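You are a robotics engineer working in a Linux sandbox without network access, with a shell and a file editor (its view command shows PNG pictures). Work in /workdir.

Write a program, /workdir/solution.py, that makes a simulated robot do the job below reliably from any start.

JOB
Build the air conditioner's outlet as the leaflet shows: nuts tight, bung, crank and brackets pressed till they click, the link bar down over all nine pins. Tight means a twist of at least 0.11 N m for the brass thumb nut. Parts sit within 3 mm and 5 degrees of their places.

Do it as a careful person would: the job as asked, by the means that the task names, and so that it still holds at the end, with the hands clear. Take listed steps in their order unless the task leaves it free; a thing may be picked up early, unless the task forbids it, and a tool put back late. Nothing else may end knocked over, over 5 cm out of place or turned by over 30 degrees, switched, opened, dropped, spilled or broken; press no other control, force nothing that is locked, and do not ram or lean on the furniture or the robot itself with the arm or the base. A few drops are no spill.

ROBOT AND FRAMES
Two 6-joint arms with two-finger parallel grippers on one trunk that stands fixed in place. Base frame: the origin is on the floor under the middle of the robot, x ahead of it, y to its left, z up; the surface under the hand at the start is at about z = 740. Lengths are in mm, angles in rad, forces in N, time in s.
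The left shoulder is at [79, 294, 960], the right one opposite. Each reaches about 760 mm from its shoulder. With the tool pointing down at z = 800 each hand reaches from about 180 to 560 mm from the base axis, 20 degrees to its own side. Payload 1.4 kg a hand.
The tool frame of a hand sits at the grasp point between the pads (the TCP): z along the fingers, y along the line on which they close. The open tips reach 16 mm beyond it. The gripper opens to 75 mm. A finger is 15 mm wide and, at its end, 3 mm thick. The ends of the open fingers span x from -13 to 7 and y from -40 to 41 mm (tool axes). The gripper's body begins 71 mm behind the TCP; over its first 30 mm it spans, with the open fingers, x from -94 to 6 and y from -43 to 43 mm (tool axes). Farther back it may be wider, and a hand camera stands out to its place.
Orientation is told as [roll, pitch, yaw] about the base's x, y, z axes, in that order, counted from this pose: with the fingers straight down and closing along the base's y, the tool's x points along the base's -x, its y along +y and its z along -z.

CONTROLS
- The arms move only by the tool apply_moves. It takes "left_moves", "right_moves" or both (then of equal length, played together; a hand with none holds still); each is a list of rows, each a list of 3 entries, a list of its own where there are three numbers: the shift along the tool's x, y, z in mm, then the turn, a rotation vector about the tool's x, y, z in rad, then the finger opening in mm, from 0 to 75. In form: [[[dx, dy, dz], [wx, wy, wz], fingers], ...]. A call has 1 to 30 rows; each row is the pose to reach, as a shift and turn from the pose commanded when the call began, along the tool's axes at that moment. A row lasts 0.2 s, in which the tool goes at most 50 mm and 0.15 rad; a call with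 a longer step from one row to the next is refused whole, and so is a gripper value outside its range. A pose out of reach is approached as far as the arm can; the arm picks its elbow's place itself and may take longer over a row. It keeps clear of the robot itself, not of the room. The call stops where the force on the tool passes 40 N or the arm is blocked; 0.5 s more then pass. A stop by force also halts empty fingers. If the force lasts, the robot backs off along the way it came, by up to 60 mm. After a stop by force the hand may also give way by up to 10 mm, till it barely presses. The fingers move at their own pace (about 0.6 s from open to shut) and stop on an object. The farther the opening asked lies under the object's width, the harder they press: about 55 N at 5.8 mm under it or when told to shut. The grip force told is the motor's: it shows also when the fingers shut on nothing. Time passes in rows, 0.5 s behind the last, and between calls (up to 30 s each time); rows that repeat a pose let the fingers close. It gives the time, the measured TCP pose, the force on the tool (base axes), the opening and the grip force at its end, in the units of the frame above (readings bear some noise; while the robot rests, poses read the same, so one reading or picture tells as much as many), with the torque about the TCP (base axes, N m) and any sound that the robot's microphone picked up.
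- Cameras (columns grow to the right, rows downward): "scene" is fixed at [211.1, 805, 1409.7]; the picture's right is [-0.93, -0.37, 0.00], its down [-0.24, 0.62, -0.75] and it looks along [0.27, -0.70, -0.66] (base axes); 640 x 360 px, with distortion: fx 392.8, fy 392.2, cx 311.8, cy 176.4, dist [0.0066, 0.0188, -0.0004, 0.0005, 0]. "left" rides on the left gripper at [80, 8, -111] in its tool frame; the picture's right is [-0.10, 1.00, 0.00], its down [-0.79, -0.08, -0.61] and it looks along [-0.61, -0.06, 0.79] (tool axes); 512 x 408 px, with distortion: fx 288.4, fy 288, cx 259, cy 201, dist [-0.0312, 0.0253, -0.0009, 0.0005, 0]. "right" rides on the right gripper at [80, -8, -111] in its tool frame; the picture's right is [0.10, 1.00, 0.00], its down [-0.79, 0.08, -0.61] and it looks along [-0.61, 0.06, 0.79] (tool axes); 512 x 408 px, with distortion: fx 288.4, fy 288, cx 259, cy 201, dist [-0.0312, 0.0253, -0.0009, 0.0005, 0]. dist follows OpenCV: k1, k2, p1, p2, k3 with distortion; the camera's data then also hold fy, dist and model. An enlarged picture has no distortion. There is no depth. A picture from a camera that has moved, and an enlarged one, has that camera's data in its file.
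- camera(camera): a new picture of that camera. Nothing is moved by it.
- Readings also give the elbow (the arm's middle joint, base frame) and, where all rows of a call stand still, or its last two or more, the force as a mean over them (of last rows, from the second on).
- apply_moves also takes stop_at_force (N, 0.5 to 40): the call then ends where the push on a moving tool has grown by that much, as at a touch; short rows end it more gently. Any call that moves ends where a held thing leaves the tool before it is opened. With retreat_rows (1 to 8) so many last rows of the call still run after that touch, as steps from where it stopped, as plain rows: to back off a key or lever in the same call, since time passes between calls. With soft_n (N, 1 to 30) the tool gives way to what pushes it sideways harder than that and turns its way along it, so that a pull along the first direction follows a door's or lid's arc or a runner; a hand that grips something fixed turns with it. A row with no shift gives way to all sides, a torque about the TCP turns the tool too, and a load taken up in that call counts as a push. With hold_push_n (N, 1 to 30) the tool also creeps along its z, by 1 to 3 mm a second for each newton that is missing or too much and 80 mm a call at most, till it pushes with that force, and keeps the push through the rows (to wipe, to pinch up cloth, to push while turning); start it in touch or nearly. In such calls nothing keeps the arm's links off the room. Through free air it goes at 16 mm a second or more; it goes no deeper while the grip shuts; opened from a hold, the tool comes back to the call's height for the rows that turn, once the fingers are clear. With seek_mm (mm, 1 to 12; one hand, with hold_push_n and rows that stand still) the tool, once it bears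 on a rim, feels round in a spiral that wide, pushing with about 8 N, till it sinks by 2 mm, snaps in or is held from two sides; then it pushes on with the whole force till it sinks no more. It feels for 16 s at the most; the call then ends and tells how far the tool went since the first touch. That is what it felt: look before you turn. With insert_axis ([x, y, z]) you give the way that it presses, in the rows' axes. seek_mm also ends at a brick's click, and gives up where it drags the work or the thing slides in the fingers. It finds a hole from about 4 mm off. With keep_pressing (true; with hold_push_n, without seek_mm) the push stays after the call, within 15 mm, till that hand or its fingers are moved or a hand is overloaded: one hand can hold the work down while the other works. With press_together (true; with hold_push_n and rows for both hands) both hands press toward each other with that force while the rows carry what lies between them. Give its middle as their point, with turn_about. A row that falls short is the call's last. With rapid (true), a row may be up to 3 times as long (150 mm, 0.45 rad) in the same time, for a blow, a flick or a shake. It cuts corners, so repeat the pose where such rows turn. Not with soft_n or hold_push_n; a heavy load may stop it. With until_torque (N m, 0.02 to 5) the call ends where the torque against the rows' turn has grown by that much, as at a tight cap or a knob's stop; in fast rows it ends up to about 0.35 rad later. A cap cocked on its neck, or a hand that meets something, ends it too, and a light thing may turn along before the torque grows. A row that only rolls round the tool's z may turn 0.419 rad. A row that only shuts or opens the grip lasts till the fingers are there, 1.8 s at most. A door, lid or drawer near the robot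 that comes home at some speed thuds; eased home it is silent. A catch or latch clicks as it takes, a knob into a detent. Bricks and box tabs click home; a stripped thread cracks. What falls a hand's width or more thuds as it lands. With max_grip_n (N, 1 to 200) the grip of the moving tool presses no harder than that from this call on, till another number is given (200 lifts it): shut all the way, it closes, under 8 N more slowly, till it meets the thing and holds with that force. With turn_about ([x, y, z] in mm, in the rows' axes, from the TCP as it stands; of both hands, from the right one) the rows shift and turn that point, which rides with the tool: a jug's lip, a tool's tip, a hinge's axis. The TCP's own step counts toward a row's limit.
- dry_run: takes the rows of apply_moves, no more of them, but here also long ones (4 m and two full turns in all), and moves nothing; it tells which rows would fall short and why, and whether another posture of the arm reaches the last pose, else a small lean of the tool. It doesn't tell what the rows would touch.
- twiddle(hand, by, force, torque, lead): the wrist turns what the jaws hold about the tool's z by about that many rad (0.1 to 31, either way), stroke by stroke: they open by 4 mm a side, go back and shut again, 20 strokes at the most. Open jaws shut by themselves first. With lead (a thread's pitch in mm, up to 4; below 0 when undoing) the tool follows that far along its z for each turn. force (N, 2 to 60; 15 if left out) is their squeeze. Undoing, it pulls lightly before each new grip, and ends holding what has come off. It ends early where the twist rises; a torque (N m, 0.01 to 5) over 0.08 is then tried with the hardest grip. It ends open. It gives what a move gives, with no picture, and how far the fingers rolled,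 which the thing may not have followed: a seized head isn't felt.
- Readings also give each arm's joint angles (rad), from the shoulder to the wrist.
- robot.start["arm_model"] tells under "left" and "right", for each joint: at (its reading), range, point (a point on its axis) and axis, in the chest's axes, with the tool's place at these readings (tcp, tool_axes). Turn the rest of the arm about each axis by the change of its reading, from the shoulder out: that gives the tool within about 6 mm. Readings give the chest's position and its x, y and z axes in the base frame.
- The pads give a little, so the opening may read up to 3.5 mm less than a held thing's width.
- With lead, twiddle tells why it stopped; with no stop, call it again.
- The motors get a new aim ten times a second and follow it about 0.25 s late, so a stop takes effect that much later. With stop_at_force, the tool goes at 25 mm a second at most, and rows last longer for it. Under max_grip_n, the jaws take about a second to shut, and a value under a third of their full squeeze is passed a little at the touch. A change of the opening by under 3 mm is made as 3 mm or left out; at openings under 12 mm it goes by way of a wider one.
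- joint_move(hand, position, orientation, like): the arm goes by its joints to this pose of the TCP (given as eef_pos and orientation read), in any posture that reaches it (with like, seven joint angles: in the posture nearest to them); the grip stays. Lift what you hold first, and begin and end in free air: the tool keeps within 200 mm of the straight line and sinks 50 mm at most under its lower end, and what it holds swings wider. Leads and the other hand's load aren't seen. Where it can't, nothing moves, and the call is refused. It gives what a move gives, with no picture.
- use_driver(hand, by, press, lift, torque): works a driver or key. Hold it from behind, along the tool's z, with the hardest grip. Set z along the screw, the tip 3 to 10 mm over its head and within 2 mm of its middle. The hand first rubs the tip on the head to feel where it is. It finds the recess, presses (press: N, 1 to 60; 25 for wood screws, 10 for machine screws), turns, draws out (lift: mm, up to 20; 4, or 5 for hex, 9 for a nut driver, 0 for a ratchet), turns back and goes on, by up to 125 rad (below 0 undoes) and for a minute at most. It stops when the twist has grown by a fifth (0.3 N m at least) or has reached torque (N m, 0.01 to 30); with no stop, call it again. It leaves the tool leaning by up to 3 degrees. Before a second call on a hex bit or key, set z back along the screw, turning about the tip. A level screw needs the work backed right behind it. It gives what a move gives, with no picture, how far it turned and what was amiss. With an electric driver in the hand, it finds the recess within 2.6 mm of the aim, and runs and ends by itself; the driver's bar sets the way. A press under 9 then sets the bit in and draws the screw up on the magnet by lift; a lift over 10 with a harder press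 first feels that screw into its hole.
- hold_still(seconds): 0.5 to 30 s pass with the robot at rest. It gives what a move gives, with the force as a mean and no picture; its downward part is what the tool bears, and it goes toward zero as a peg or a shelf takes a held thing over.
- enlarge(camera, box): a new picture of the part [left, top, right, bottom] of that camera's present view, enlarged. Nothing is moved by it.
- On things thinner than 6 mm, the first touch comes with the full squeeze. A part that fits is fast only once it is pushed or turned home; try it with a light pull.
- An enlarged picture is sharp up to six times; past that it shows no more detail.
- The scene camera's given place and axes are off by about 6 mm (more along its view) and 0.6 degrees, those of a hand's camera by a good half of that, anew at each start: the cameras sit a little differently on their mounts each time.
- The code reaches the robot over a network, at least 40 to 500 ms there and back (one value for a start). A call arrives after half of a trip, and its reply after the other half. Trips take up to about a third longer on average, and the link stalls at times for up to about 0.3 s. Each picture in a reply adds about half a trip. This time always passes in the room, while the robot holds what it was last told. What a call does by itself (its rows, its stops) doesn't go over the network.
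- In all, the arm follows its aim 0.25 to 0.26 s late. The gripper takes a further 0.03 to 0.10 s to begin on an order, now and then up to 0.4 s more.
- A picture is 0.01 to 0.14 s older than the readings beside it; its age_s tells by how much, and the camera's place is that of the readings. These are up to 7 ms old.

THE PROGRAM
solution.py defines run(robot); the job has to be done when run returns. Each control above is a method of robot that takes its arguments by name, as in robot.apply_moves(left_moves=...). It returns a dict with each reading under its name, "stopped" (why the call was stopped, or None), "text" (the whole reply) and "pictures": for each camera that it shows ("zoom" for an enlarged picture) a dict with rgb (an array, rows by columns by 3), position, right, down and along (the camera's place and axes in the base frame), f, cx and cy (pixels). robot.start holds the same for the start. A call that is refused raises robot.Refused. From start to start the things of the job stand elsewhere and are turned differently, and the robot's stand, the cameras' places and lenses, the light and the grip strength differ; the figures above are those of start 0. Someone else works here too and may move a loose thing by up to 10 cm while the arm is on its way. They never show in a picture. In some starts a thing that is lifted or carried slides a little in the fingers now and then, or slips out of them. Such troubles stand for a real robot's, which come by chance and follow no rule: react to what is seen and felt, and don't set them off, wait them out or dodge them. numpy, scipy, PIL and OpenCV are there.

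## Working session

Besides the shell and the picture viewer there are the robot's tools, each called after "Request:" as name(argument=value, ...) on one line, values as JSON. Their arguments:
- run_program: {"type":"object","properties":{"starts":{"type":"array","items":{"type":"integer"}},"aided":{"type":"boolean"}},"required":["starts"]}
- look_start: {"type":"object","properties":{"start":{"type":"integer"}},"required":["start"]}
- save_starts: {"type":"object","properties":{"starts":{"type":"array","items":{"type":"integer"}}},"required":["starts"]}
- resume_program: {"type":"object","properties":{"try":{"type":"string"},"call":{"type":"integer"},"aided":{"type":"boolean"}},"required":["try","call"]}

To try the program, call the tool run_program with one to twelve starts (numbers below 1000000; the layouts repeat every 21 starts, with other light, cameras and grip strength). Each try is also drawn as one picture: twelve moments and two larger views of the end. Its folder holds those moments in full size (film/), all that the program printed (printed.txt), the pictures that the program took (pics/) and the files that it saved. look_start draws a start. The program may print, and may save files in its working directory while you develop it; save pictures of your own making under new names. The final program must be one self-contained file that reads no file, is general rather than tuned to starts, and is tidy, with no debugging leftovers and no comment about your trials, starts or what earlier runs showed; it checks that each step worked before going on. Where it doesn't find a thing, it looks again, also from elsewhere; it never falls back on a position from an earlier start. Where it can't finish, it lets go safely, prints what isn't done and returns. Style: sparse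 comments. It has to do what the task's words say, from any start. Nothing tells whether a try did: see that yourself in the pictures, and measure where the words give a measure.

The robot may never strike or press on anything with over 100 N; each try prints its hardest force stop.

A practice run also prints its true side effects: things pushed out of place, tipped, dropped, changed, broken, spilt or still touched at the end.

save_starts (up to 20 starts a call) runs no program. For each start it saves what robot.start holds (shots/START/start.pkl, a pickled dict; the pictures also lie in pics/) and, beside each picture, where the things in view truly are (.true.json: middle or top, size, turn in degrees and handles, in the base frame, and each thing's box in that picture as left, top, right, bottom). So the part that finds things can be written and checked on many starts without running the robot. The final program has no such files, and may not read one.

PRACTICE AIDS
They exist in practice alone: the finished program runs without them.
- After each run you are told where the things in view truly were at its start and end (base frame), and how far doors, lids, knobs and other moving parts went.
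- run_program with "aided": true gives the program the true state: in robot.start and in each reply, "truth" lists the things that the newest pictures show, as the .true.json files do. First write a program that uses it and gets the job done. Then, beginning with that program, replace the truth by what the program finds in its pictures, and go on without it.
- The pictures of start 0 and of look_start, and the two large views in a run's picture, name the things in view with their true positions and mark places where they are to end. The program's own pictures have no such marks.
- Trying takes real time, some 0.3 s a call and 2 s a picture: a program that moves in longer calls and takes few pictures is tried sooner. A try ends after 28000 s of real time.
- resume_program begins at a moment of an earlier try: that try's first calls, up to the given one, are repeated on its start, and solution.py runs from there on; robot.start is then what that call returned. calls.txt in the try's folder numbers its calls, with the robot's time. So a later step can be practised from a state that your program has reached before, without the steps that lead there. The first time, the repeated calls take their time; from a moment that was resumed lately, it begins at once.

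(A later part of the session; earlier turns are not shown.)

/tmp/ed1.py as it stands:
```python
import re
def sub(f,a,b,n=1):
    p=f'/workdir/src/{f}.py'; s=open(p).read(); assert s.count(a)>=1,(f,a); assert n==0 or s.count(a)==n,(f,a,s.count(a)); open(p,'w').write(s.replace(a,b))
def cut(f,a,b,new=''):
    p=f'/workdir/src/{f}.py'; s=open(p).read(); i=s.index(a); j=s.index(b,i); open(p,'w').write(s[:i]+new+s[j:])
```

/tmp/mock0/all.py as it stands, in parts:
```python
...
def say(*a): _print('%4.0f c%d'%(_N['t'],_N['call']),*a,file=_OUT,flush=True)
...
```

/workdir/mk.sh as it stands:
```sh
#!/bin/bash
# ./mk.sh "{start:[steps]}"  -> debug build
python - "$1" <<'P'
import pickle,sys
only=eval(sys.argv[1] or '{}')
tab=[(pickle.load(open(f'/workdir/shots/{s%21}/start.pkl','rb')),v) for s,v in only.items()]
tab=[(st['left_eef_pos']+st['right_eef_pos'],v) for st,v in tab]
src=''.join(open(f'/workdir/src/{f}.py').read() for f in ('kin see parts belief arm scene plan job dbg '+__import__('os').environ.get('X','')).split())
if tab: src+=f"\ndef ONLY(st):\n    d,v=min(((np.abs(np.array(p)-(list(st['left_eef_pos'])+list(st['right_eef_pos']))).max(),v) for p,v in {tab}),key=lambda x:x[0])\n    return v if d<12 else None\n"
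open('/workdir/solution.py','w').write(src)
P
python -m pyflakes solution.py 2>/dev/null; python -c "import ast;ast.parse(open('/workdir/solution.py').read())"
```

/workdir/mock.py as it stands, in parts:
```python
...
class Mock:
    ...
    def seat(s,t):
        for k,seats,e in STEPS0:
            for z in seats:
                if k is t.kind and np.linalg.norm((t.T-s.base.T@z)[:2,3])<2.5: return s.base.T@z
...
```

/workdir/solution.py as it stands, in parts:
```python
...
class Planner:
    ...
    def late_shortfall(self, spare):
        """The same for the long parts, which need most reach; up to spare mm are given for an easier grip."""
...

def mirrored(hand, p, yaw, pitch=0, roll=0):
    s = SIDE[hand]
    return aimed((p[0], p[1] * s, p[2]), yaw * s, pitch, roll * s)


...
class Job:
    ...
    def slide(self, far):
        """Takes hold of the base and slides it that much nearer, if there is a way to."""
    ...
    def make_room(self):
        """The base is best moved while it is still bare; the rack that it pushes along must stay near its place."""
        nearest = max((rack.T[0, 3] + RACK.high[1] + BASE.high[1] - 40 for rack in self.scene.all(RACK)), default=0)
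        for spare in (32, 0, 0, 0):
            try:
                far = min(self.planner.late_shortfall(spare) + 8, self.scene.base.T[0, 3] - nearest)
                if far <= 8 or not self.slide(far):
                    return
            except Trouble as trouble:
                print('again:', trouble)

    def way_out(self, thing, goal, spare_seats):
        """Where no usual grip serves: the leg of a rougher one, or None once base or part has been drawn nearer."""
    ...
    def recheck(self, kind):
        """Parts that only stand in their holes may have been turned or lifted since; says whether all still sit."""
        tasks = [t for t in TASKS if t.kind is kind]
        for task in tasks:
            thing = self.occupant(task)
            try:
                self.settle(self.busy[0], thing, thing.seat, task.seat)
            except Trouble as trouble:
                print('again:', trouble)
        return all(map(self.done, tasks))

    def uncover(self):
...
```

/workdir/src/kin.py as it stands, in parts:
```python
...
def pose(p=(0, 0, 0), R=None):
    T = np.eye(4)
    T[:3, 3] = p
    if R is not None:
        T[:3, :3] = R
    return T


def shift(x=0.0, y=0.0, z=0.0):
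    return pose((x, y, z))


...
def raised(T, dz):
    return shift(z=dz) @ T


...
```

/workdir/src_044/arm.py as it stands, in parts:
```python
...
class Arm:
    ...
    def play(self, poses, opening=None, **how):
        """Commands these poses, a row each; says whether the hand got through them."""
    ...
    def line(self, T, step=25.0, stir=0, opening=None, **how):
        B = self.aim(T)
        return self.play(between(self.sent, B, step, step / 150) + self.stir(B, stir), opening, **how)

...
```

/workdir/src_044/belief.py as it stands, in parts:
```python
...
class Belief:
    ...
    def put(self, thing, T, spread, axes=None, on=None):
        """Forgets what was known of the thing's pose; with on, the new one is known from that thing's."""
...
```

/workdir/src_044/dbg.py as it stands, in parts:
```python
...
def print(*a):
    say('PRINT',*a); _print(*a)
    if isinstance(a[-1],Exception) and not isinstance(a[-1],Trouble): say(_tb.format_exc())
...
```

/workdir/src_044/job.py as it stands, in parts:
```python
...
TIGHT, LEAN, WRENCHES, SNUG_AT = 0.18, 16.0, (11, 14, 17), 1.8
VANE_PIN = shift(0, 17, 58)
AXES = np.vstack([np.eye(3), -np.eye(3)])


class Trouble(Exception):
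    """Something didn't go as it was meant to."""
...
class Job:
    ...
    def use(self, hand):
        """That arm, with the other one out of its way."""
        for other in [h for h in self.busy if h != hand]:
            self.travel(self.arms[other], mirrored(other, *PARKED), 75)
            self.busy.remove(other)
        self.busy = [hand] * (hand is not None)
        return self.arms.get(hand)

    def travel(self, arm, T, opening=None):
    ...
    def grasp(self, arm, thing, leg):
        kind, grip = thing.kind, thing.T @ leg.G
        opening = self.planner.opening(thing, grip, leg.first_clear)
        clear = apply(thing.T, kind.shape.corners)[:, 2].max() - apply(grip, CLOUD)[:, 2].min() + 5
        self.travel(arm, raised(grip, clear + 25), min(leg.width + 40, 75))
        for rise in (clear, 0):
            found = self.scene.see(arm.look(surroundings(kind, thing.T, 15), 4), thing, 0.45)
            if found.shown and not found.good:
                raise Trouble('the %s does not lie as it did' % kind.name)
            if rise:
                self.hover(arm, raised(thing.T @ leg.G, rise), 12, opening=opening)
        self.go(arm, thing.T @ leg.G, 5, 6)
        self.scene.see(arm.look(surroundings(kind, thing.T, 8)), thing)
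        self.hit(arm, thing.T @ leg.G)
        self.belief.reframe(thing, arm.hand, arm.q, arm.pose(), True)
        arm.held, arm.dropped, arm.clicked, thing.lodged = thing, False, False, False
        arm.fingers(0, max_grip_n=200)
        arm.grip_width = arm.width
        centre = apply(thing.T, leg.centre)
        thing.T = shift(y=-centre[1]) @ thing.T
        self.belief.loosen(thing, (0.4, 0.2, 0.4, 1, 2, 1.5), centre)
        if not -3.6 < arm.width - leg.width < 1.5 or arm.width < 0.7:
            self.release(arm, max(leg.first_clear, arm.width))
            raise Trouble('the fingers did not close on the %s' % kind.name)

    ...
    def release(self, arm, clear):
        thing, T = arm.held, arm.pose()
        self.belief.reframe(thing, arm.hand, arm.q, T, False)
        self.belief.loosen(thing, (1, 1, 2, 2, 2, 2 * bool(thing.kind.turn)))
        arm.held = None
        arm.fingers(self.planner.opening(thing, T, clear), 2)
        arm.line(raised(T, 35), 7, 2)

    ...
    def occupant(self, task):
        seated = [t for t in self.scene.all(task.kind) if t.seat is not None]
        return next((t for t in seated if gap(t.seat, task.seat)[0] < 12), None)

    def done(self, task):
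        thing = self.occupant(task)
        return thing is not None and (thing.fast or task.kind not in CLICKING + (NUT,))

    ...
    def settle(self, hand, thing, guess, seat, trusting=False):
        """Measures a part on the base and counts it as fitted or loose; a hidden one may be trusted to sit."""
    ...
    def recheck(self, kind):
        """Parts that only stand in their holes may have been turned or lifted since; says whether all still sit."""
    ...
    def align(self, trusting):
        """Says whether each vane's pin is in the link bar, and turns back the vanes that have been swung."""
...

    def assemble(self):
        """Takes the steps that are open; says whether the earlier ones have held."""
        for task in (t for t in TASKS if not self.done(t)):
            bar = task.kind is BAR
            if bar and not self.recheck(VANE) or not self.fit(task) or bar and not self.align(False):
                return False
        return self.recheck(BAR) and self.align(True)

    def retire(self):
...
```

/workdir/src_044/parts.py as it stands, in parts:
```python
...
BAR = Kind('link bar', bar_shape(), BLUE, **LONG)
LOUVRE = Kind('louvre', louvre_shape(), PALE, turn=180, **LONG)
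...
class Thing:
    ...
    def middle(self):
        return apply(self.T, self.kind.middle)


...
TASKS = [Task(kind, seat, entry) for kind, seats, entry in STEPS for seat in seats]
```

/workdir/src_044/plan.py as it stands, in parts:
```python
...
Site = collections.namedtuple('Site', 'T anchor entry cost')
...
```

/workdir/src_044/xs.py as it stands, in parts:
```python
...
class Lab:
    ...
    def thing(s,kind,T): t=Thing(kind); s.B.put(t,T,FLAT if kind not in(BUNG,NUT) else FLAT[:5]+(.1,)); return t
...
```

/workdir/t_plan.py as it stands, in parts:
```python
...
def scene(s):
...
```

```bash
cd /workdir; cat src/plan.py
```

```text
# ---------------------------------------------------------------- room for the gripper

def skin(rings, step):
    """Points on the sides of a solid."""
    pts = []
    for a, b in zip(rings, rings[1:]):
        for t in np.linspace(0, 1, int(np.linalg.norm(b - a, axis=1).max() / step) + 2):
            ring = a + (b - a) * t
            for p, q in zip(ring, np.roll(ring, -1, 0)):
                pts += list(np.linspace(p, q, int(np.linalg.norm(q - p) / step) + 1, endpoint=False))
    return np.array(pts)


def gripper_cloud():
    """Points on the shut gripper, the side that each opens to, and the grade of berth that it needs."""
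    groups = [(skin(s, (4, 7, 12)[i % 3]), 1 - 2 * (i // 3), i % 3) for i, s in enumerate(finger_solids(0))]
    bulk = [block(-96, 8, -46, 46, -92, -52), block(-96, 8, -1, 1, -53, -52), block(-75, -13, -30, 30, -195, -92),
            [level(oblong(62, 86, -22, 22), -103), level(oblong(66, 98, -22, 22), -122),
             level(oblong(40, 80, -22, 22), -150)],
            block(0, 60, -8, 8, -128, -116)]
    groups += [(skin(s, 15), 0, 2) for s in bulk]
    return (np.vstack([g[0] for g in groups]).astype(np.float32),
            *(np.concatenate([np.full(len(g[0]), g[k]) for g in groups]) for k in (1, 2)))


CLOUD, CLOUD_SIDE, CLOUD_GRADE = gripper_cloud()
BERTHS = ((1, 0.8), (3, 2.5), (6, 7), (14, 22), (26, 28))


class Relief:
    """The height of what stands at each place, grown by each berth (sideways, upwards)."""

    def __init__(self, things, low=(-100, -760), high=(1020, 820), floor=TABLE, extra=None):
        self.low = vec(*low)
        self.height = np.full(tuple(np.subtract(high, low)), floor, np.float32)
        for shape, T, grow in things:
            for rings, (normals, offsets) in zip(shape.solids, shape.hulls):
                normals = normals @ T[:3, :3].T
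                self.add(apply(T, np.vstack(rings)), normals, offsets + normals @ T[:3, 3], grow)
            if shape.well is not None:
                cv2.fillConvexPoly(self.height, np.int32((apply(T, shape.well)[:, :2] - self.low)[:, ::-1] * 16),
                                   TABLE + 4, shift=4)
        if extra is not None:
            self.height = np.maximum(self.height, extra(self))
        grown, maps, last = self.height, [], 0
        for aside, above in BERTHS:
            grown, last = cv2.dilate(grown, disc(aside - last)), aside
            maps.append(grown + above)
        self.maps = np.array(maps)

    def add(self, corners, normals, offsets, grow):
        at = np.clip(np.floor(corners[:, :2].min(0) - self.low - grow - 1), 0, None).astype(int)
        to = np.clip(np.ceil(corners[:, :2].max(0) - self.low + grow + 2), 0, None).astype(int)
        part = self.height[at[0]:to[0], at[1]:to[1]]
        if part.size:
            mask = np.zeros(part.shape, np.uint8)
            cv2.fillConvexPoly(mask, cv2.convexHull(np.int32((corners[:, :2] - self.low - at)[:, ::-1] * 16)), 1,
                               shift=4)
            top, roofs = np.full(part.shape, -1e4, np.float32), normals[:, 2] > 0.3
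            planes = (offsets[roofs] - (np.argwhere(mask) + self.low + at) @ normals[roofs, :2].T) / normals[roofs, 2]
            top[mask > 0] = planes.min(1, initial=corners[:, 2].max())
            np.maximum(part, cv2.dilate(top, disc(grow)), part)

    @contextlib.contextmanager
    def lowered(self, by):
        """For a while, the fingertips may come that much too low."""
        self.maps[0] -= by
        yield
        self.maps[0] += by

    def cells(self, pts):
        i = np.clip((pts[..., :2] - (self.low - 0.5).astype(np.float32)).astype(np.int32), 0,
                    np.array(self.height.shape) - 1)
        return i[..., 0], i[..., 1]

    def over(self, pts, grade):
        """How far the lowest of the points lies over its berth."""
        return (pts[..., 2] - self.maps[(grade,) + self.cells(pts)]).min(-1)

    def room(self, Ts, openings, more=0, least=0):
        """The same for the gripper at each of the tool poses."""
        out = np.zeros(len(Ts))
        grade = np.clip(CLOUD_GRADE + more, least, len(BERTHS) - 1)
        for i in range(0, len(Ts), 500):
            T = Ts[i:i + 500].astype(np.float32)
            opening = np.broadcast_to(openings, len(Ts))[i:i + 500, None, None]
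            half = (opening * CLOUD_SIDE[:, None] / 2).astype(np.float32)
            pts = CLOUD @ T[:, :3, :3].transpose(0, 2, 1) + T[:, None, :3, 3] + half * T[:, None, :3, 1]
            out[i:i + 500] = self.over(pts, grade)
        return out


# ---------------------------------------------------------------- grips

ALL_ROUND = range(0, 180, 15)
STANDING, LYING = np.eye(4), rot_y(math.pi / 2)
NUT_GRIP, NUT_OPENING = 9.8, 29.0
PADS = (((0, 0, 8.5), 0.0), ((1, 0, 12.5), 0.3), ((3, 0, 14), 0.8))
# Where a part can be held: the point between the pads, about how wide it is there,
# the headings of the closing line in the given axes, and a cost.
HOLDS = {
    BUNG: [((0, 0, 13.5), 17, STANDING, [90], 0), ((0, 0, 15), 17, STANDING, [90], 0.3)],
    NUT: [((0, 0, NUT_GRIP), 19.8, STANDING, [90], 0)],
    MOTOR: [((0, 0, z), 28.2, STANDING, range(60, 121, 10), c) for z, c in ((11, 0), (15.5, 0.6))] +
           [((0, 0, 27.5), 5, STANDING, ALL_ROUND, 2)],
    CRANK: [((0, 0, z), 13, STANDING, (0, 30, 60, 84, 96, 120, 150), 0) for z in (13, 17, 21, 29)] +
           [((0, 0, 17.5), 35, LYING, [0], 2)] +
           [((x, 7.55, 32), 28.1, STANDING, [90], 1.2 + abs(x) / 3) for x in (-1, 0, 1)],
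    BRACKET: [((x, 0, z), 30, STANDING, [90], abs(x) / 5) for x in (-2, 0, 2) for z in (19, 28)] +
             [((0, y, z), 11.8, STANDING, [0], c) for y, z, c in ((0, 18, 0), (10, 28, 0.5), (-10, 28, 0.5))] +
             [((x, y * s, z), w, LYING, [90 + a * s for a in angles], 2) for x in (-1.5, 1.5) for s in (1, -1)
              for y, z, w, angles in ((0, 22.6, 38.5, (30, 40)), (2.6, 18.2, 41.5, (53, 63)), (7, 17.5, 35, (90,)))],
    VANE: [((0, y, z), 2.5, STANDING, [0], abs(y) / 30)
           for y, z in ((2, 46), (-3, 42), (-8, 40), (-13, 38), (-18, 35), (11, 42), (15, 36))] +
          [((0, 17, z), 4.4, STANDING, ALL_ROUND, 7) for z in (60, 62.3)] +
          [((0, -1.7, z), 46.2, STANDING, [90], 1.5) for z in (25, 35)] +
          [((0, 0, 4.5), 7.8, STANDING, range(0, 180, 30), 3)] +
          [((x * s, -1.7, 23), 46.2, STANDING, [90 + 5 * s], 2 + x / 2)
           for s in (1, -1) for x in (-1.5, -0.5, 0.5, 1.5, 2.5)],
    BAR: [((x, 0, z), w, STANDING, [a], c + abs(x) / 45) for x in (-111.5, -31.5, 48.5)
          for z, w, a, c in ((6, 13.9, 90, 0), (9, 23.4, 0, 0.6), (10, 23.4, 0, 1))],
    LOUVRE: [((x, 0, 1), 42, STANDING, [90], abs(x) / 40) for x in range(-100, 101, 5)],
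    BASE: [((x, RAIL_Y, 11), 22, STANDING, [90], abs(x) / 100) for x in range(-165, 100, 40)] +
          [((x, 61.8, 15), 3.2, STANDING, [90], 0.5 + abs(x) / 100) for x in range(-165, 100, 40)] +
          [((x, y, 11), 18, STANDING, [0], 2.5) for x, y in SOCKETS]}
SPARES = (14.0, 9.0, 6.0, 4.5)
# How far over its seat a part may be when the fingers open.
LEFT_AT = {BUNG: -1.5, MOTOR: 1.5, NUT: 5.0, CRANK: -1.0, VANE: 1.0, BAR: 1.0, BRACKET: -1.5, LOUVRE: 1.0}


class Grips:
    """Every way to hold a kind of part, as tool poses in the part's axes."""

    def __init__(self, kind):
        self.kind, self._clear = kind, {}
        pitches = sorted({*range(-180, 180, 10), -135, -45, 45, 55, 65, 135}) if kind in SMALL else range(-50, 51, 5)
        rows = []
        for centre, nominal, axes, headings, cost in HOLDS[kind]:
            pts = kind.shape.points[np.linalg.norm(kind.shape.points - centre, axis=1) < 130]
            for yaw in [a - 90 + flip for a in headings for flip in (0, 180)[:2 if kind.turn == 360 else 1]]:
                for pitch in pitches:
                    for pad, extra in PADS:
                        G = pose(centre) @ axes @ aimed((0, 0, 0), yaw, pitch) @ pose(-vec(*pad))
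                        local = apply(inv(G), pts)
                        near = local[np.abs(local[:, 1]) < nominal / 2 + 25]
                        low, high = self.shut(near)
                        if abs(high - low - nominal) < 1.2:
                            extra += 1.5 * any(abs(np.ptp(self.shut(near - 2 * way)) - nominal) > 1.2
                                               for way in (UP, -G[2, :3]))
                            G = G @ shift(y=(low + high) / 2)
                            span = 2 * np.abs(local[:, 1] - (low + high) / 2).max()
                            rows.append((G, high - low, span, apply(G, pad), cost + extra))
        self.G, self.width, self.span, self.centre, self.cost = map(np.array, zip(*rows))

    @staticmethod
    def rim(pts):
        """How far the points lie within the fingers' outline, as seen along the closing line."""
        x, _, z = pts.T
        return np.minimum(np.minimum(16 - z, 7 - x),
                          (x - np.interp(z, (-54, -33, -11.4, 16), (-96, -49, -26, -5.5))) * 0.8)

    @staticmethod
    def shut(pts):
        """Where the two pads meet these points, if they do so well inside their rims and nothing else is met."""
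        (_, y, z), rim = pts.T, Grips.rim(pts)
        pad = (rim > 1.2) & (z > -11)
        if not pad.any():
            return 0, 0
        low, high = y[pad].min(), y[pad].max()
        out = np.maximum(low - y, y - high)
        met = (rim > -0.6) & (z > -95) & (out > np.interp(z, (-50, -49, -33, -11.4), (-99, 3, 2, 0.5)))
        return (0, 0) if met.any() else (low, high)

    def clear(self, T):
        """For each grip, the width that the fingers must open past to come down over the part at T, or inf."""
        key = tuple(np.round(T[2, :3], 2))
        if key not in self._clear:
            R = pose(R=T[:3, :3])
            Ts, clear = R @ self.G, np.full(len(self.G), np.inf)
            own = Relief([(self.kind.shape, R, 0)], (-240, -240), (240, 240), -1000)
            for widths in (self.width, self.span):
                k = np.flatnonzero((Ts[:, 2, 2] < -0.3) & (np.abs(Ts[:, 2, 1]) < 0.45) & (clear == np.inf) &
                                   (widths < 62))
                k = k[own.room(Ts[k], widths[k] + SPARES[2]) > 0]
                clear[k] = widths[k]
            self._clear[key] = clear
        return self._clear[key]


def fingertip_poses():
    """Tool poses that bring the lowest point of the fingertips to the origin, and the opening in each."""
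    pitches, rolls = (-30, -15, 0, 15, 30, 40, 48, 55), ((3, 0), (25, 0), (40, 0), (52, 0), (58, 30), (65, 30))
    rows = []
    for yaw, pitch, (roll, opening), side in itertools.product(range(-180, 180, 15), pitches, rolls, (1, -1)):
        R = aimed((0, 0, 0), yaw, pitch, roll * side)
        tips = apply(R, (CLOUD + np.outer(CLOUD_SIDE, (0, opening / 2, 0)))[CLOUD[:, 2] > 10])
        rows += [(pose(-tips[tips[:, 2].argmin()]) @ R, opening)] * (tilt(R) < 70 * DEG)
    return map(np.array, zip(*rows))


def upright(kind, T):
    """A round part's pose, spun so that its x leans up as far as it can."""
    return T @ rot_z(math.atan2(T[2, 1], T[2, 0])) if kind.turn == 0 and abs(T[2, 2]) < 0.95 else T


def likenesses(kind):
    return [rot_z(a * DEG) for a in range(0, 360, kind.turn or 15)]


Site = collections.namedtuple('Site', 'T anchor entry cost')
Leg = collections.namedtuple('Leg', 'hand G width centre site onto cost first_clear last_clear index')


class Planner:
    """Finds grips, places to change the grip at, and ways through the air."""

    def __init__(self, scene):
        self.scene, self.belief, self.grips, self.shunned = scene, scene.belief, functools.lru_cache(Grips), []
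        feet = Shape([rod(64, 800, 1400, root(hand)[:2]) for hand in SIDE], step=500)
        self.body = Relief([(BEAM, np.eye(4), 0), (feet, np.eye(4), 0)], high=(200, 820), floor=0)

    def relief(self, but=None):
        things = [(BEAM, np.eye(4), 0)]
        for t in sorted(self.scene.standing(but), key=lambda t: t.kind not in BOARDS):
            known = t.seat is not None or t in self.belief.things
            things.append((t.kind.shape, t.T, 8 if t.kind is LEAFLET else 0 if known else 4))
        return Relief(things, extra=self.strange)

    def spread(self, relief, grid):
        """A map on the scene's coarse grid, brought to the relief's."""
        M = np.array([[CELL, 0, GRID_Y[0] - relief.low[1]], [0, CELL, GRID_X[0] - relief.low[0]]])
        return cv2.warpAffine(grid.astype(np.uint8), M, relief.height.shape[::-1]) > 0

    def strange(self, relief):
        """Things that are no part of the job are given a hand's width."""
        return TABLE + np.float32(45) * self.spread(relief, self.scene.strange)

    def postures(self, hand, Ts):
        x = self.belief.x[self.belief.part(hand)]
        return joints(hand, inv(about(root(hand), x[Belief.ROOT])) @ Ts) - x[:6]

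    def reach(self, hand, Ts, rise=45):
        return np.minimum(slack(self.postures(hand, Ts)), slack(self.postures(hand, raised(Ts, rise))))

    def allowed(self, hand, Ts, openings):
        """Whether the robot, which goes by its own readings, takes these poses to be clear of its body."""
        ok = Ts[:, 0, 3] > 340
        k = np.flatnonzero(~ok)
        if len(k):
            read = np.array([forward(hand, q) for q in self.postures(hand, Ts[k])])
            ok[k] = self.body.room(read, np.broadcast_to(openings, len(Ts))[k], least=2) > 0
        return ok

    def price(self, relief, hand, Ts, widths, clears, weight=1.0):
        """What it costs to hold something with each of these tool poses; inf where it can't be done."""
        ease = self.reach(hand, Ts)
        cost = weight * (np.arccos(np.clip(-Ts[:, 2, 2], -1, 1)) / 0.75) ** 2
        cost += np.interp(ease, (0.045, 0.1, 0.17), (2.3, 0.6, 0))
        cost[ease < 0.045] = np.inf
        for openings, more, fine in ((clears + SPARES[3], 0, np.inf), (widths, 0, np.inf), (clears + SPARES[2], 0, 1.0),
                                     (clears + SPARES[0], 0, 0.5), (clears + SPARES[1], 1, 0.7)):
            k = np.flatnonzero(cost < np.inf)
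            cost[k[relief.room(Ts[k], openings[k], more) < 0]] += fine
        k = np.flatnonzero(cost < np.inf)
        cost[k[~self.allowed(hand, Ts[k], clears[k] + SPARES[0])]] = np.inf
        return cost

    def prices(self, relief, kind, T, only=None, weight=1.0):
        """For each hand and grip, the price with the part at T and which likeness of it has that."""
        grips, like = self.grips(kind), np.array(likenesses(kind))
        cost = np.full((len(SIDE), len(grips.G), len(like)), np.inf)
        clears = np.array([grips.clear(T @ S) for S in like]).T
        for h, hand in enumerate(SIDE):
            g, s = np.nonzero((clears < np.inf) & (True if only is None else only[h][:, None]))
            if len(g) and shoulder_distance(hand, T[:3, 3]) < 800:
                cost[h, g, s] = self.price(relief, hand, T @ like[s] @ grips.G[g], grips.width[g], clears[g, s], weight)
        return cost.min(2), cost.argmin(2)
< truncated lines 280-398 >
...lf.scene
        with self.belief.trial():
            scene.base.T = shift(-far) @ scene.base.T
            for rack in scene.all(RACK):
                push = max(RACK.high[1] + BASE.high[1] - abs(apply(inv(scene.base.T), rack.middle())[1]), 0)
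                for thing in [rack] + scene.loose(BAR) + scene.loose(LOUVRE):
                    thing.T = shift(-push * (far > 0)) @ thing.T
            yield

    def shortfall(self, thing, goal, margin=0, dearest=np.inf):
        """By how much the base lies too far away for the part to be put in its place."""
        for far in range(0, 150, 6):
            with self.drawn_in(far - margin):
                if thing.kind not in SMALL and self.grippable(thing, thing.T):
                    leg = self.leg(thing, goal)
                    served = leg and leg.cost < dearest
                else:
                    served = self.grippable(thing, raised(self.world(goal), LEFT_AT[thing.kind]))
            if served:
                return far
        return 0

    def late_shortfall(self, spare):
        """The same for the long parts, which need most reach; up to spare mm are given for an easier grip."""
        scene, things, far = self.scene, self.scene.things, [0]
        for i, task in enumerate(TASKS):
            if task.kind not in SMALL:
                fitted = [Thing(t.kind, seat=t.seat) for t in TASKS[:i]]
                scene.things = [t for t in things if all(t.kind is not f.kind for f in fitted)] + fitted
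                for thing in scene.loose(task.kind):
                    goal = Site(task.seat, scene.base, task.entry, 0)
                    far += [self.shortfall(thing, goal, 6), spare and min(self.shortfall(thing, goal, 6, 8), spare)]
        scene.things = things
        return max(far)

    def haul(self, far):
        """The hand and the grip with which the base is best slid that much nearer."""
        base, grips = self.scene.base, self.grips(BASE)
        cost = grips.cost
        for share in (0, 1):
            with self.drawn_in(share * far):
                cost = cost + self.prices(self.relief(base), BASE, base.T)[0]
        h, g = np.unravel_index(cost.argmin(), cost.shape)
        return (list(SIDE)[h], grips.G[g], grips.width[g]) if cost[h, g] < np.inf else None

    def stroke(self, nut, centre):
        """The hand, pitch, pad point and the two yaws of the longest clockwise stroke about centre."""
        relief, yaws, best = self.relief(nut), np.arange(-360, 360, 5), (0, None)
        for hand in [h for h in SIDE if shoulder_distance(h, centre) < 760]:
            for pitch in range(0, 51, 5):
                for pad, extra in PADS:
                    Ts = np.array([aimed(centre, yaw, pitch) @ pose(-vec(*pad)) for yaw in yaws[:72]])
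                    ok = self.reach(hand, Ts, 25) > 0.07
                    ok[ok] = relief.room(Ts[ok], NUT_OPENING) > 0
                    edges = np.flatnonzero(np.diff(np.concatenate([[0], ok, ok, [0]]))).reshape(-1, 2)
                    for first, end in edges:
                        worth = min(yaws[end - 1] - yaws[first], 180) - 1.5 * pitch - 30 * extra + 200
                        if worth > best[0] and end - first > 5:
                            middle, half = (yaws[end - 1] + yaws[first]) / 2, min(yaws[end - 1] - yaws[first], 180) / 2
                            best = worth, (hand, pitch, vec(*pad), middle + half, middle - half)
        return best[1]

    def clearings(self, relief, radius):
        """Flat, free spots before each arm and between them."""
        height = relief.height
        edge = cv2.dilate(height, disc(1)) > cv2.erode(height, disc(1)) + 0.3
        inland = cv2.erode(self.scene.table().astype(np.uint8), disc(36 / CELL)) > 0
        fit_for = self.spread(relief, self.scene.bare & inland) & (height == TABLE)
        for thing in self.scene.things:
            if thing.kind in BOARDS:
                fit_for |= np.abs(height - thing.T[2, 3] - BOARDS[thing.kind]) < 0.4
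                for x, y, r, _ in HOLLOWS.get(thing.kind, ()):
                    i, j = relief.cells(apply(thing.T, (x, y, 0)))
                    edge[i - r:i + r, j - r:j + r] = True
        free = cv2.distanceTransform((fit_for & ~edge).astype(np.uint8), cv2.DIST_L2, 3)
        away = cv2.distanceTransform((height < TABLE + 24).astype(np.uint8), cv2.DIST_L2, 3)
        cells = np.argwhere((free > radius)[::4, ::4]) * 4
        worth = np.minimum(free, radius + 15)[tuple(cells.T)] + 0.5 * np.minimum(away, 110)[tuple(cells.T)]
        spots = []
        for wish in [(x, y * s) for x, y in ((330, 300), (450, 300), (330, 70), (450, 70))
                     for s in (1, -1)] * bool(len(cells)):
            i, j = cells[(worth - 0.4 * np.linalg.norm(cells + relief.low - wish, axis=1)).argmax()]
            spot = vec(*(relief.low + (i, j)), height[i, j])
            spots += [spot] * all(np.linalg.norm(spot - s) > 40 for s in spots)
        return spots

    def sites(self, relief, kind, T, spare_seats):
        """Where a part that lies at T could be set down to be taken anew."""
        sites = []
        yaws = [rot_z(a * DEG) for a in range(0, 360, 30)]
        if kind is VANE:
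            holes = [(b, shift(x, y, 5)) for b in self.scene.all(VANE_BLOCK) for x, y in VANE_NESTS]
            for anchor, at in holes + [(self.scene.base, seat) for seat in spare_seats]:
                sites += [Site(at @ yaw, anchor, 10, 0.5) for yaw in yaws]
        if kind is BAR and tilt(T) < 5 * DEG and T[2, 3] < TABLE + 25:
            sites.append(Site(T @ rot_z(math.pi), None, 0, 1.0))
        elif kind is BAR:
            sites += [Site(rack.T @ shift(0, y, RACK.high[2]) @ yaw, None, 0, 1.0)
                      for rack in self.scene.all(RACK) for y in (-42, 42) for yaw in yaws[::6]]
        if kind is BRACKET:
            sites += [Site(shift(115, y, 4.7) @ rot_z(math.pi / 2), b, 10.3, 0.3) for b in self.scene.all(PARTS_BLOCK)
                      for y in (-25, 25)]
        rests = kind.rests[:{CRANK: 3, BRACKET: 2, MOTOR: 1, BUNG: 2, NUT: 2, VANE: 3}.get(kind, 0)]
        if not kind.turn:
            # A round part that is let go a little aslant rights itself.
            rests = rests + [kind.set_down(rot_y(10 * DEG))]
        level = pose(R=upright(kind, T)[:3, :3])
        if kind in SMALL and level[2, 2] < 0.7 and all(np.linalg.norm(level[2, :3] - r[2, :3]) > 0.15 for r in rests):
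            rests = rests + [kind.set_down(level)]
        for spot in self.clearings(relief, 0.6 * kind.radius + 4) if rests else ():
            for rest in rests:
                stands = rest[2, 2] > 0.99
                fee = ({VANE: 9, BRACKET: 2} if stands else {BUNG: 3, NUT: 3, VANE: 3}).get(kind, 0.5)
                sites += [Site(pose(spot) @ yaw @ rest, None, 0, fee)
                          for yaw in yaws[:(kind.turn // 30 or 1) if stands else None]]
        pts = kind.shape.points[::3]
        return [s for s in sites for p in [apply(self.world(s), pts)]
                if relief.over(p[p[:, 2] > p[:, 2].min() + s.entry + 3.5], 1) > 0]

    def home(self, thing):
        """The site at which the part lies now."""
        board = next((t for t, inside in self.scene.beneath(thing.middle()) if inside > 0), None)
        if board is None or board.kind is RACK:
            return Site(thing.T, None, 0, 0)
        depth = TABLE + BOARDS[board.kind] - apply(thing.T, thing.kind.shape.corners)[:, 2].min()
        return Site(inv(board.T) @ thing.T, board, depth * (depth > 5 and thing.T[2, 2] > 0.98), 0)

    def refuges(self, arm, leg, home, spare_seats):
        """Legs to where the held part can be left the way up that it was; a hole first, if that is best."""
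        thing, relief, was = arm.held, self.relief(), self.world(home)
        kind, options = thing.kind, []
        home = home._replace(cost=9 * (kind is VANE and not home.entry and was[2, 2] > 0.9) - 0.5)
        for site in [home] + self.sites(relief, kind, was, spare_seats):
            T = self.world(site)
            ontos = np.array([S for S in likenesses(kind) if (T @ S)[2, :3] @ was[2, :3] > 0.95])
            if len(ontos):
                widths = np.full(len(ontos), leg.width)
                cost = self.price(relief, arm.hand, T @ ontos @ inv(thing.T), widths,
                                  widths - leg.width + leg.first_clear)
                cost += site.cost + shoulder_distance(nearest_hand(T[:3, 3]), T[:3, 3]) / 100
                options.append(leg._replace(site=site, onto=ontos[cost.argmin()], cost=min(cost.min(), 50 + site.cost),
                                            last_clear=leg.first_clear))
        options = sorted((o for o in options if o.cost < 40 or o.site is home), key=lambda o: o.cost)
        return options[:1] + [o for o in options[1:] if not o.site.entry][:1]

    @staticmethod
    def world(site):
        return site.T if site.anchor is None else site.anchor.T @ site.T

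    def shun(self, leg):
        """A grip that has failed, and those much like it, cost more with each failure."""
        self.shunned.append(leg.index)

    def dislike(self, hand, Gs):
        alike = [np.abs(Gs - G)[:, :3, :3].max((1, 2)) < 0.1 for h, G in self.shunned if h == hand]
        return sum(alike, np.zeros(len(Gs))) ** 2

    def pinches(self, thing, relief):
        """Tool poses, as low as there is room, at which the fingers would shut on the part; with width and cost."""
        pts, rows = apply(thing.T, thing.kind.shape.points), []
        own = Relief([(thing.kind.shape, thing.T, 0)], floor=0)
        for yaw, pitch, roll, ahead in itertools.product(range(-180, 180, 10), (-30, -15, 0, 15, 30, 45, 55),
                                                         (0, -15, 15), (-16, -8, 0, 8, 16)):
            p = thing.middle() + apply(rot_z(yaw * DEG), (ahead, 0, -3))
            T = lowest = aimed(p, yaw, pitch, roll) @ shift(z=-11)
            width = min(np.ptp(pts @ T[:3, 1]), 60)
            for _ in range(3):
                T = raised(lowest, max(0.2 - relief.room(np.array([lowest] * 2), width + vec(0, SPARES[2])).min(), 0))
                local = apply(inv(T), pts)
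                low, high = Grips.shut(local)
                lowest, T, width = *(A @ shift(y=(low + high) / 2) for A in (lowest, T)), high - low
            if 2 < width < 68 and own.room(T[None], width + SPARES[2])[0] > 0:
                near = local[Grips.rim(local) > 1.2]
                a, b = (near[np.abs(near[:, 1] - y) < 0.7][:, ::2] for y in (low, high))
                askew = np.linalg.norm(a[:, None] - b, axis=2).min() / width
                unsure = sum(abs(np.ptp(Grips.shut(local - 2 * way)) - width) > 1.2
                             for way in vec(T[2, :3], (1, 0, 0), (-1, 0, 0)))
                rows += [(T, width, 12 * askew + 1.5 * unsure)] * bool(askew < 0.35)
        return rows

    def rough_leg(self, thing):
        """Where none of the usual grips serves: any pinch that will lift the part, and a clearing to leave it in."""
        kind, relief, options = thing.kind, self.relief(thing), []
        rows = self.pinches(thing, relief)
        lying = kind.set_down(pose(R=thing.T[:3, :3]))
        sites = np.array([pose(spot) @ rot_z(a * DEG) @ lying for spot in self.clearings(relief, kind.radius + 5)
                          for a in range(0, 360, 30)])
        if not rows or not len(sites):
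            return None
        Ts, widths, costs = map(np.array, zip(*rows))
        Gs, bare = inv(thing.T) @ Ts, Relief([], floor=0)
        for hand in SIDE:
            cost = costs + self.price(relief, hand, Ts, widths, widths) + 3 * self.dislike(hand, Gs)
            for i in [i for i in np.argsort(cost)[:5] if cost[i] < np.inf]:
                drop = max(1 - bare.room((lying @ Gs[i])[None], widths[i] + SPARES[0])[0], 0)
                there, width = raised(sites, drop), np.full(len(sites), widths[i])
                total = cost[i] + drop / 3 + self.price(relief, hand, there @ Gs[i], width, width)
                total += np.abs([shoulder_distance(hand, T[:3, 3]) - 350 for T in there]) / 50
                site = Site(there[total.argmin()], None, 0, 0)
                options.append(Leg(hand, Gs[i], widths[i], apply(Gs[i], (0, 0, 11)), site, np.eye(4), total.min(),
                                   widths[i], widths[i], (hand, Gs[i])))
        return min((leg for leg in options if leg.cost < np.inf), key=lambda leg: leg.cost, default=None)

    def leg(self, thing, goal, spare_seats=(), detours=True, give=0.0):
        """The first pick and place of the cheapest way to bring the part to the goal.

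        With give, the fingertips may come to rest on what lies around the part, that much short of their grip."""
        kind, relief = thing.kind, self.relief(thing)
        grips, like = self.grips(kind), likenesses(kind)
        now, end = upright(kind, thing.T), self.world(goal)
        with relief.lowered(give):
            first, first_like = self.prices(relief, kind, now)
        with relief.lowered(1.5 * (kind is BAR)):
            weight = 4.0 if kind in CLICKING else 2.0
            last, last_like = self.prices(relief, kind, raised(end, LEFT_AT[kind]), weight=weight)
        last += 2 * grips.cost * (kind in CLICKING)
        carry = np.array([grips.cost + 2.5 + self.dislike(hand, grips.G) for hand in SIDE])
        total, sites, there = [first + carry + last], [goal], [last_like]
        if total[0].min() > 9 and detours and first.min() < np.inf and last.min() < np.inf:
            between = self.sites(relief, kind, now, spare_seats)
            for only in (np.isfinite(first) | np.isfinite(last), None):
                if between and min(t.min() for t in total) > (9 if only is not None else 18):
                    cost, which = map(np.array, zip(*[self.prices(relief, kind, self.world(s), only) for s in between]))
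                    fee = np.array([s.cost + sum(gap(self.world(s), T)[0] for T in (now, end)) / 700
                                    for s in between])[:, None, None]
                    onward = (cost + carry + last).min((1, 2), keepdims=True) + fee
                    for _ in range(2 * (only is None)):
                        further = (cost + carry + (cost + onward).min(0)).min((1, 2), keepdims=True) + fee
                        onward = np.minimum(onward, further)
                    total += list(first + carry + cost + onward)
                    sites, there = sites + between, there + list(which)
        s, h, g = np.unravel_index(np.argmin(total), np.shape(total))
        if total[s][h, g] == np.inf:
            return None
        S, onto = inv(thing.T) @ now @ like[first_like[h, g]], like[there[s][h, g]]
        return Leg(list(SIDE)[h], S @ grips.G[g], grips.width[g], apply(S, grips.centre[g]), sites[s], onto @ inv(S),
                   total[s][h, g], grips.clear(thing.T @ S)[g], grips.clear(self.world(sites[s]) @ onto)[g],
                   (list(SIDE)[h], grips.G[g]))
```

```bash
cd /workdir; python - <<'P'
exec(open('/tmp/ed1.py').read())
sub('job',"""        self.travel(arm, raised(grip, clear + 25), min(leg.width + 40, 75))
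""","""        self.travel(arm, raised(grip, clear + 25), opening if kind is LOUVRE else min(leg.width + 40, 75))
""")
sub('job',"""    def assemble(self):
""","""    def slide_back(self, louvre, task):
        \"\"\"Takes the louvre where it lies in its brackets and moves it to the middle of its lengthwise play.\"\"\"
        base, sits = self.scene.base, louvre.seat
        louvre.seat = None
        self.belief.put(louvre, base.T @ sits, (0.3, 1, 2, 1, 0.3, 0.3), base.T, base)
        leg = self.planner.leg(louvre, Site(task.seat, base, task.entry, 0), detours=False)
        if leg is None:
            raise Trouble('no grip reaches the louvre')
        arm = self.use(leg.hand)
        self.grasp(arm, louvre, leg)
        T = raised(pose((task.seat - sits)[0, 3] * base.T[:3, 0]) @ arm.pose(), 1)
        for _ in range(3):
            miss = (T - arm.pose())[:3, 3] @ base.T[:3, 0]
            if abs(miss) < 0.4 or not arm.line(T, 1, 6):
                break
        self.release(arm, leg.first_clear)

    def centre(self, task):
        \"\"\"Says whether the louvre still sits, once it has been brought near enough to the middle.\"\"\"
        louvre = self.occupant(task)
        for _ in range(3):
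            sits = louvre.seat
            if sits is None or abs((sits - task.seat)[0, 3]) < OFF_CENTRE:
                break
            try:
                try:
                    self.slide_back(louvre, task)
                finally:
                    self.settle(self.busy[0], louvre, shift((task.seat - sits)[0, 3] / 2) @ sits, task.seat)
            except Trouble as trouble:
                print('again:', trouble)
        return self.done(task)

    def assemble(self):
""")
sub('job',"""        return self.recheck(BAR) and self.align(True)
""","""        return self.centre(TASKS[-1]) and self.recheck(BAR) and self.align(True)
""")
sub('job',"""VANE_PIN = shift(0, 17, 58)
""","""VANE_PIN = shift(0, 17, 58)
OFF_CENTRE = 1.4
""")
P
grep -n "def opening" -A10 src/plan.py; grep -n "def way" -A32 src/plan.py; grep -n "def reframe" -A18 src/belief.py; grep -n "def loosen" -A14 src/belief.py;  grep -n "def match" -A32 src/belief.py | head -60
```

```text
285:    def opening(self, thing, T, clear):
286-        """How wide the fingers may open around the part with the tool at T."""
287-        relief = self.relief(thing)
288-        return min(clear + next((s for s in SPARES if relief.room(T[None], clear + s)[0] > 0), SPARES[-1]), 75)
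289-
290-    def way(self, arm, goal, opening):
291-        """Postures that lead up, across and down to the goal."""
292-        relief, hand, widest = self.relief(), arm.hand, max(opening, arm.width)
293-
294-        def room(Ts):
295-            over = relief.room(Ts, widest, 4)
290:    def way(self, arm, goal, opening):
291-        """Postures that lead up, across and down to the goal."""
292-        relief, hand, widest = self.relief(), arm.hand, max(opening, arm.width)
293-
294-        def room(Ts):
295-            over = relief.room(Ts, widest, 4)
296-            if arm.held:
297-                load = apply(arm.held.T, arm.held.kind.shape.points[::5])
298-                over = np.minimum(over, relief.over(load @ Ts[:, :3, :3].transpose(0, 2, 1) + Ts[:, None, :3, 3], 4))
299-            return over
300-
301-        def within(q):
302-            return np.clip(q, Q_LOW + 0.035, Q_HIGH - 0.035)
303-
304-        ends = np.array([arm.pose(), goal])
305-        if gap(*ends)[0] > 45:
306-            # A long way leads over anything that may stand there unseen.
307-            relief.maps[4] = np.maximum(relief.maps[4], TABLE + 80)
308-        up, down = ([within(joints(hand, arm.aim(raised(T, rise))))
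309-                     for rise in np.linspace(0, need, math.ceil(need / 25) + 1)]
310-                    for T, need in zip(ends, np.clip(-room(ends), 0, 150)))
311-        best = None
312-        for back, out in ((0, 0), (0.1, 0), (0, 0.25), (0.2, 0), (0.1, 0.45), (0.35, 0), (0.3, 0.45), (0.5, 0)):
313-            across = within(np.linspace(up[-1], down[-1], 24) - vec(0, back, out, -out / 2, 0, 0))
314-            read = np.array([forward(hand, q) for q in across])
315-            true = read @ np.array([self.belief.error(hand, q) for q in across])
316-            worst = min(room(true).min() + 8, self.body.room(read, widest, least=2).min())
317-            if slack(across).min() > -0.01 and (best is None or worst > best[0]):
318-                best = worst, list(across[[0, -1]]) * bool(back + out)
319-                if worst > 0:
320-                    break
321-        return up[1:] + (best[1] if best else []) + down[::-1]
322-
136:    def reframe(self, thing, hand, q, tool, taken):
137-        """A held thing's pose is kept in the tool's axes, any other in the room's."""
138-        self.move_to(hand, q)
139-        world = thing.T if taken else tool @ thing.T
140-        J = self.hand_motion(hand, q, world[:3, 3])
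141-        J[:, self.part(hand, self.MOUNT)] = 0
142-        k, R = self.slot(thing), np.kron(np.eye(2), tool[:3, :3])
143-        F = np.eye(len(self.P))
144-        F[k] = R.T @ (F[k] - J) if taken else R @ F[k] + J
145-        self.P = F @ self.P @ F.T
146-        thing.T, thing.held = (inv(tool) @ world if taken else world), taken
147-        self.rescale(thing.kind)
148-
149-    def rescale(self, kind):
150-        """How large a small part seems depends on how it is lit and what lies behind it."""
151-        if kind in SMALL:
152-            k = 2 * self.SIZE + SMALL.index(kind)
153-            self.x[k] = self.P[k] = self.P[:, k] = 0
154-            self.P[k, k] = (0.015 if kind is VANE else 0.01) ** 2
130:    def loosen(self, thing, spread, origin=None, axes=None):
131-        k = self.slot(thing)
132-        p = thing.T[:3, 3]
133-        J = carried(np.eye(3) if axes is None else axes[:3, :3], p if origin is None else origin, p)
134-        self.P[k, k] += J @ np.diag((np.asarray(spread) * MM_DEG) ** 2) @ J.T
135-
136-    def reframe(self, thing, hand, q, tool, taken):
137-        """A held thing's pose is kept in the tool's axes, any other in the room's."""
138-        self.move_to(hand, q)
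139-        world = thing.T if taken else tool @ thing.T
140-        J = self.hand_motion(hand, q, world[:3, 3])
141-        J[:, self.part(hand, self.MOUNT)] = 0
142-        k, R = self.slot(thing), np.kron(np.eye(2), tool[:3, :3])
143-        F = np.eye(len(self.P))
144-        F[k] = R.T @ (F[k] - J) if taken else R @ F[k] + J
174:    def match(self, view, thing, screens=()):
175-        """Fits the thing in the picture; the result goes to accept if it is good."""
176-        if thing.held:
177-            view.T = self.mount(view.hand)
178-            J = np.zeros((6, len(self.P)))
179-            J[:, self.part(view.hand, self.MOUNT)] = -carried(np.eye(3), np.zeros(3), thing.T[:3, 3])
180-        else:
181-            view.T = self.camera(view)
182-            J = -self.hand_motion(view.hand, view.q, thing.T[:3, 3])
183-        J[:, self.slot(thing)] = np.eye(6)
184-        T, ray = thing.T, thing.middle() - view.T[:3, 3]
185-        if thing.kind in SMALL:
186-            scale = 2 * self.SIZE + SMALL.index(thing.kind)
187-            T, J[:3, scale] = pose(ray * self.x[scale]) @ T, ray
188-        S = J @ self.P @ J.T + np.diag((thing.kind.blur * MM_DEG) ** 2)
189-        S[:3, :3] += np.outer(ray, ray) * thing.kind.scale_blur ** 2
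190-        pivot = pose(R=thing.T[:3, :3].T)
191-        tint = None if view.colours is None else view.colours == thing.kind.colour
192-        found = locate(thing.kind.shape, view, T, S, pivot, tint, dark=thing.kind.dark, screens=screens)
193-        found.update = J, S, log(inv(T @ pivot) @ found.T @ pivot), found.cov
194-        found.surprise = found.update[2] @ np.linalg.solve(S, found.update[2])
195-        view.T = self.camera(view)
196-        return found
197-
198-    def accept(self, view, found):
199-        self.learn(*found.update)
200-        view.T = self.camera(view)
201-
202-    def fit_fingers(self, hand, views, deeper):
203-        """The fingers' worst fit in these pictures, if the camera is first thought to sit that much deeper."""
204-        J, scores = np.zeros((6, len(self.P))), []
205-        k = self.part(hand, self.MOUNT)
206-        J[:, k] = -np.eye(6)
--
219:    def match_fingers(self, hand, views):
220-        """Finds the camera's true mount from the fingers in its pictures."""
221-        scores = {}
222-        for deeper in (6, 0, 12, -6):
223-            if max(scores.values(), default=0) < 0.8:
224-                with self.trial():
225-                    scores[deeper] = self.fit_fingers(hand, views, deeper)
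226-        best = max(scores, key=scores.get)
227-        return scores[best] > 0.55 and self.fit_fingers(hand, views, best) > 0
```

```bash
cd /workdir; python - <<'P'
exec(open('/tmp/ed1.py').read())
sub('job',"""        T = raised(pose((task.seat - sits)[0, 3] * base.T[:3, 0]) @ arm.pose(), 1)
        for _ in range(3):
            miss = (T - arm.pose())[:3, 3] @ base.T[:3, 0]
            if abs(miss) < 0.4 or not arm.line(T, 1, 6):
                break
""","""        along, T = base.T[:3, 0], raised(arm.pose(), 1)
        goal = T[:3, 3] @ along + (task.seat - sits)[0, 3]
        for most in (3, 1, 1):
            miss = goal - arm.pose()[:3, 3] @ along
            T = pose(np.clip(miss, -most, most) * along) @ T
            if abs(miss) < 0.5 or not arm.line(T, 1, 6):
                break
""")
sub('job',"""            try:
                try:
                    self.slide_back(louvre, task)
                finally:
                    self.settle(self.busy[0], louvre, shift((task.seat - sits)[0, 3] / 2) @ sits, task.seat)
            except Trouble as trouble:
                print('again:', trouble)
""","""            with going_on():
                self.slide_back(louvre, task)
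            with going_on():
                self.settle(self.busy[0], louvre, shift((task.seat - sits)[0, 3] / 2) @ sits, task.seat)
""")
sub('job',"""def mirrored(hand""","""@contextlib.contextmanager
def going_on():
    try:
        yield
    except Trouble as trouble:
        print('again:', trouble)


def mirrored(hand""")
sub('job',"""            try:
                far = min(self.planner.late_shortfall(spare) + 8, self.scene.base.T[0, 3] - nearest)
                if far <= 8 or not self.slide(far):
                    return
            except Trouble as trouble:
                print('again:', trouble)
""","""            with going_on():
                far = min(self.planner.late_shortfall(spare) + 8, self.scene.base.T[0, 3] - nearest)
                if far <= 8 or not self.slide(far):
                    return
""")
sub('job',"""            try:
                self.settle(self.busy[0], thing, thing.seat, task.seat)
            except Trouble as trouble:
                print('again:', trouble)
""","""            with going_on():
                self.settle(self.busy[0], thing, thing.seat, task.seat)
""")
P
cat > src/e7.py <<'E'

def ONLY(st): return ['force']+ONLY_STEPS
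def EXPERIMENT(J,what):
    global OFF_CENTRE
    keep=OFF_CENTRE; OFF_CENTRE=0.0
    sb=J.slide_back
    def slide_back(l,t):
        global OFF_CENTRE
        OFF_CENTRE=keep
        say(' SLIDE_BACK',l.seat[:3,3]); _N.update(press=1)
        try: sb(l,t)
        finally: _N.update(press=0)
    J.slide_back=slide_back
    rel=J.release
    def release(arm,clear):
        if arm.held.kind is LOUVRE: say('  release at',arm.pose()[:3,3])
        rel(arm,clear)
    J.release=release
    gr=J.grasp
    def grasp(arm,thing,leg):
        gr(arm,thing,leg)
        if thing.kind is LOUVRE: say('  grasped at',arm.pose()[:3,3],'cost',leg.cost,'clear',leg.first_clear,leg.hand)
    J.grasp=grasp
E
python /tmp/wrap.py -v; X=e7 ./mk.sh ""; echo "ONLY_STEPS=[7,8]" >> solution.py; python -c "import solution"; rm -rf src_045; cp -r src src_045
```

```text
(no output)
```

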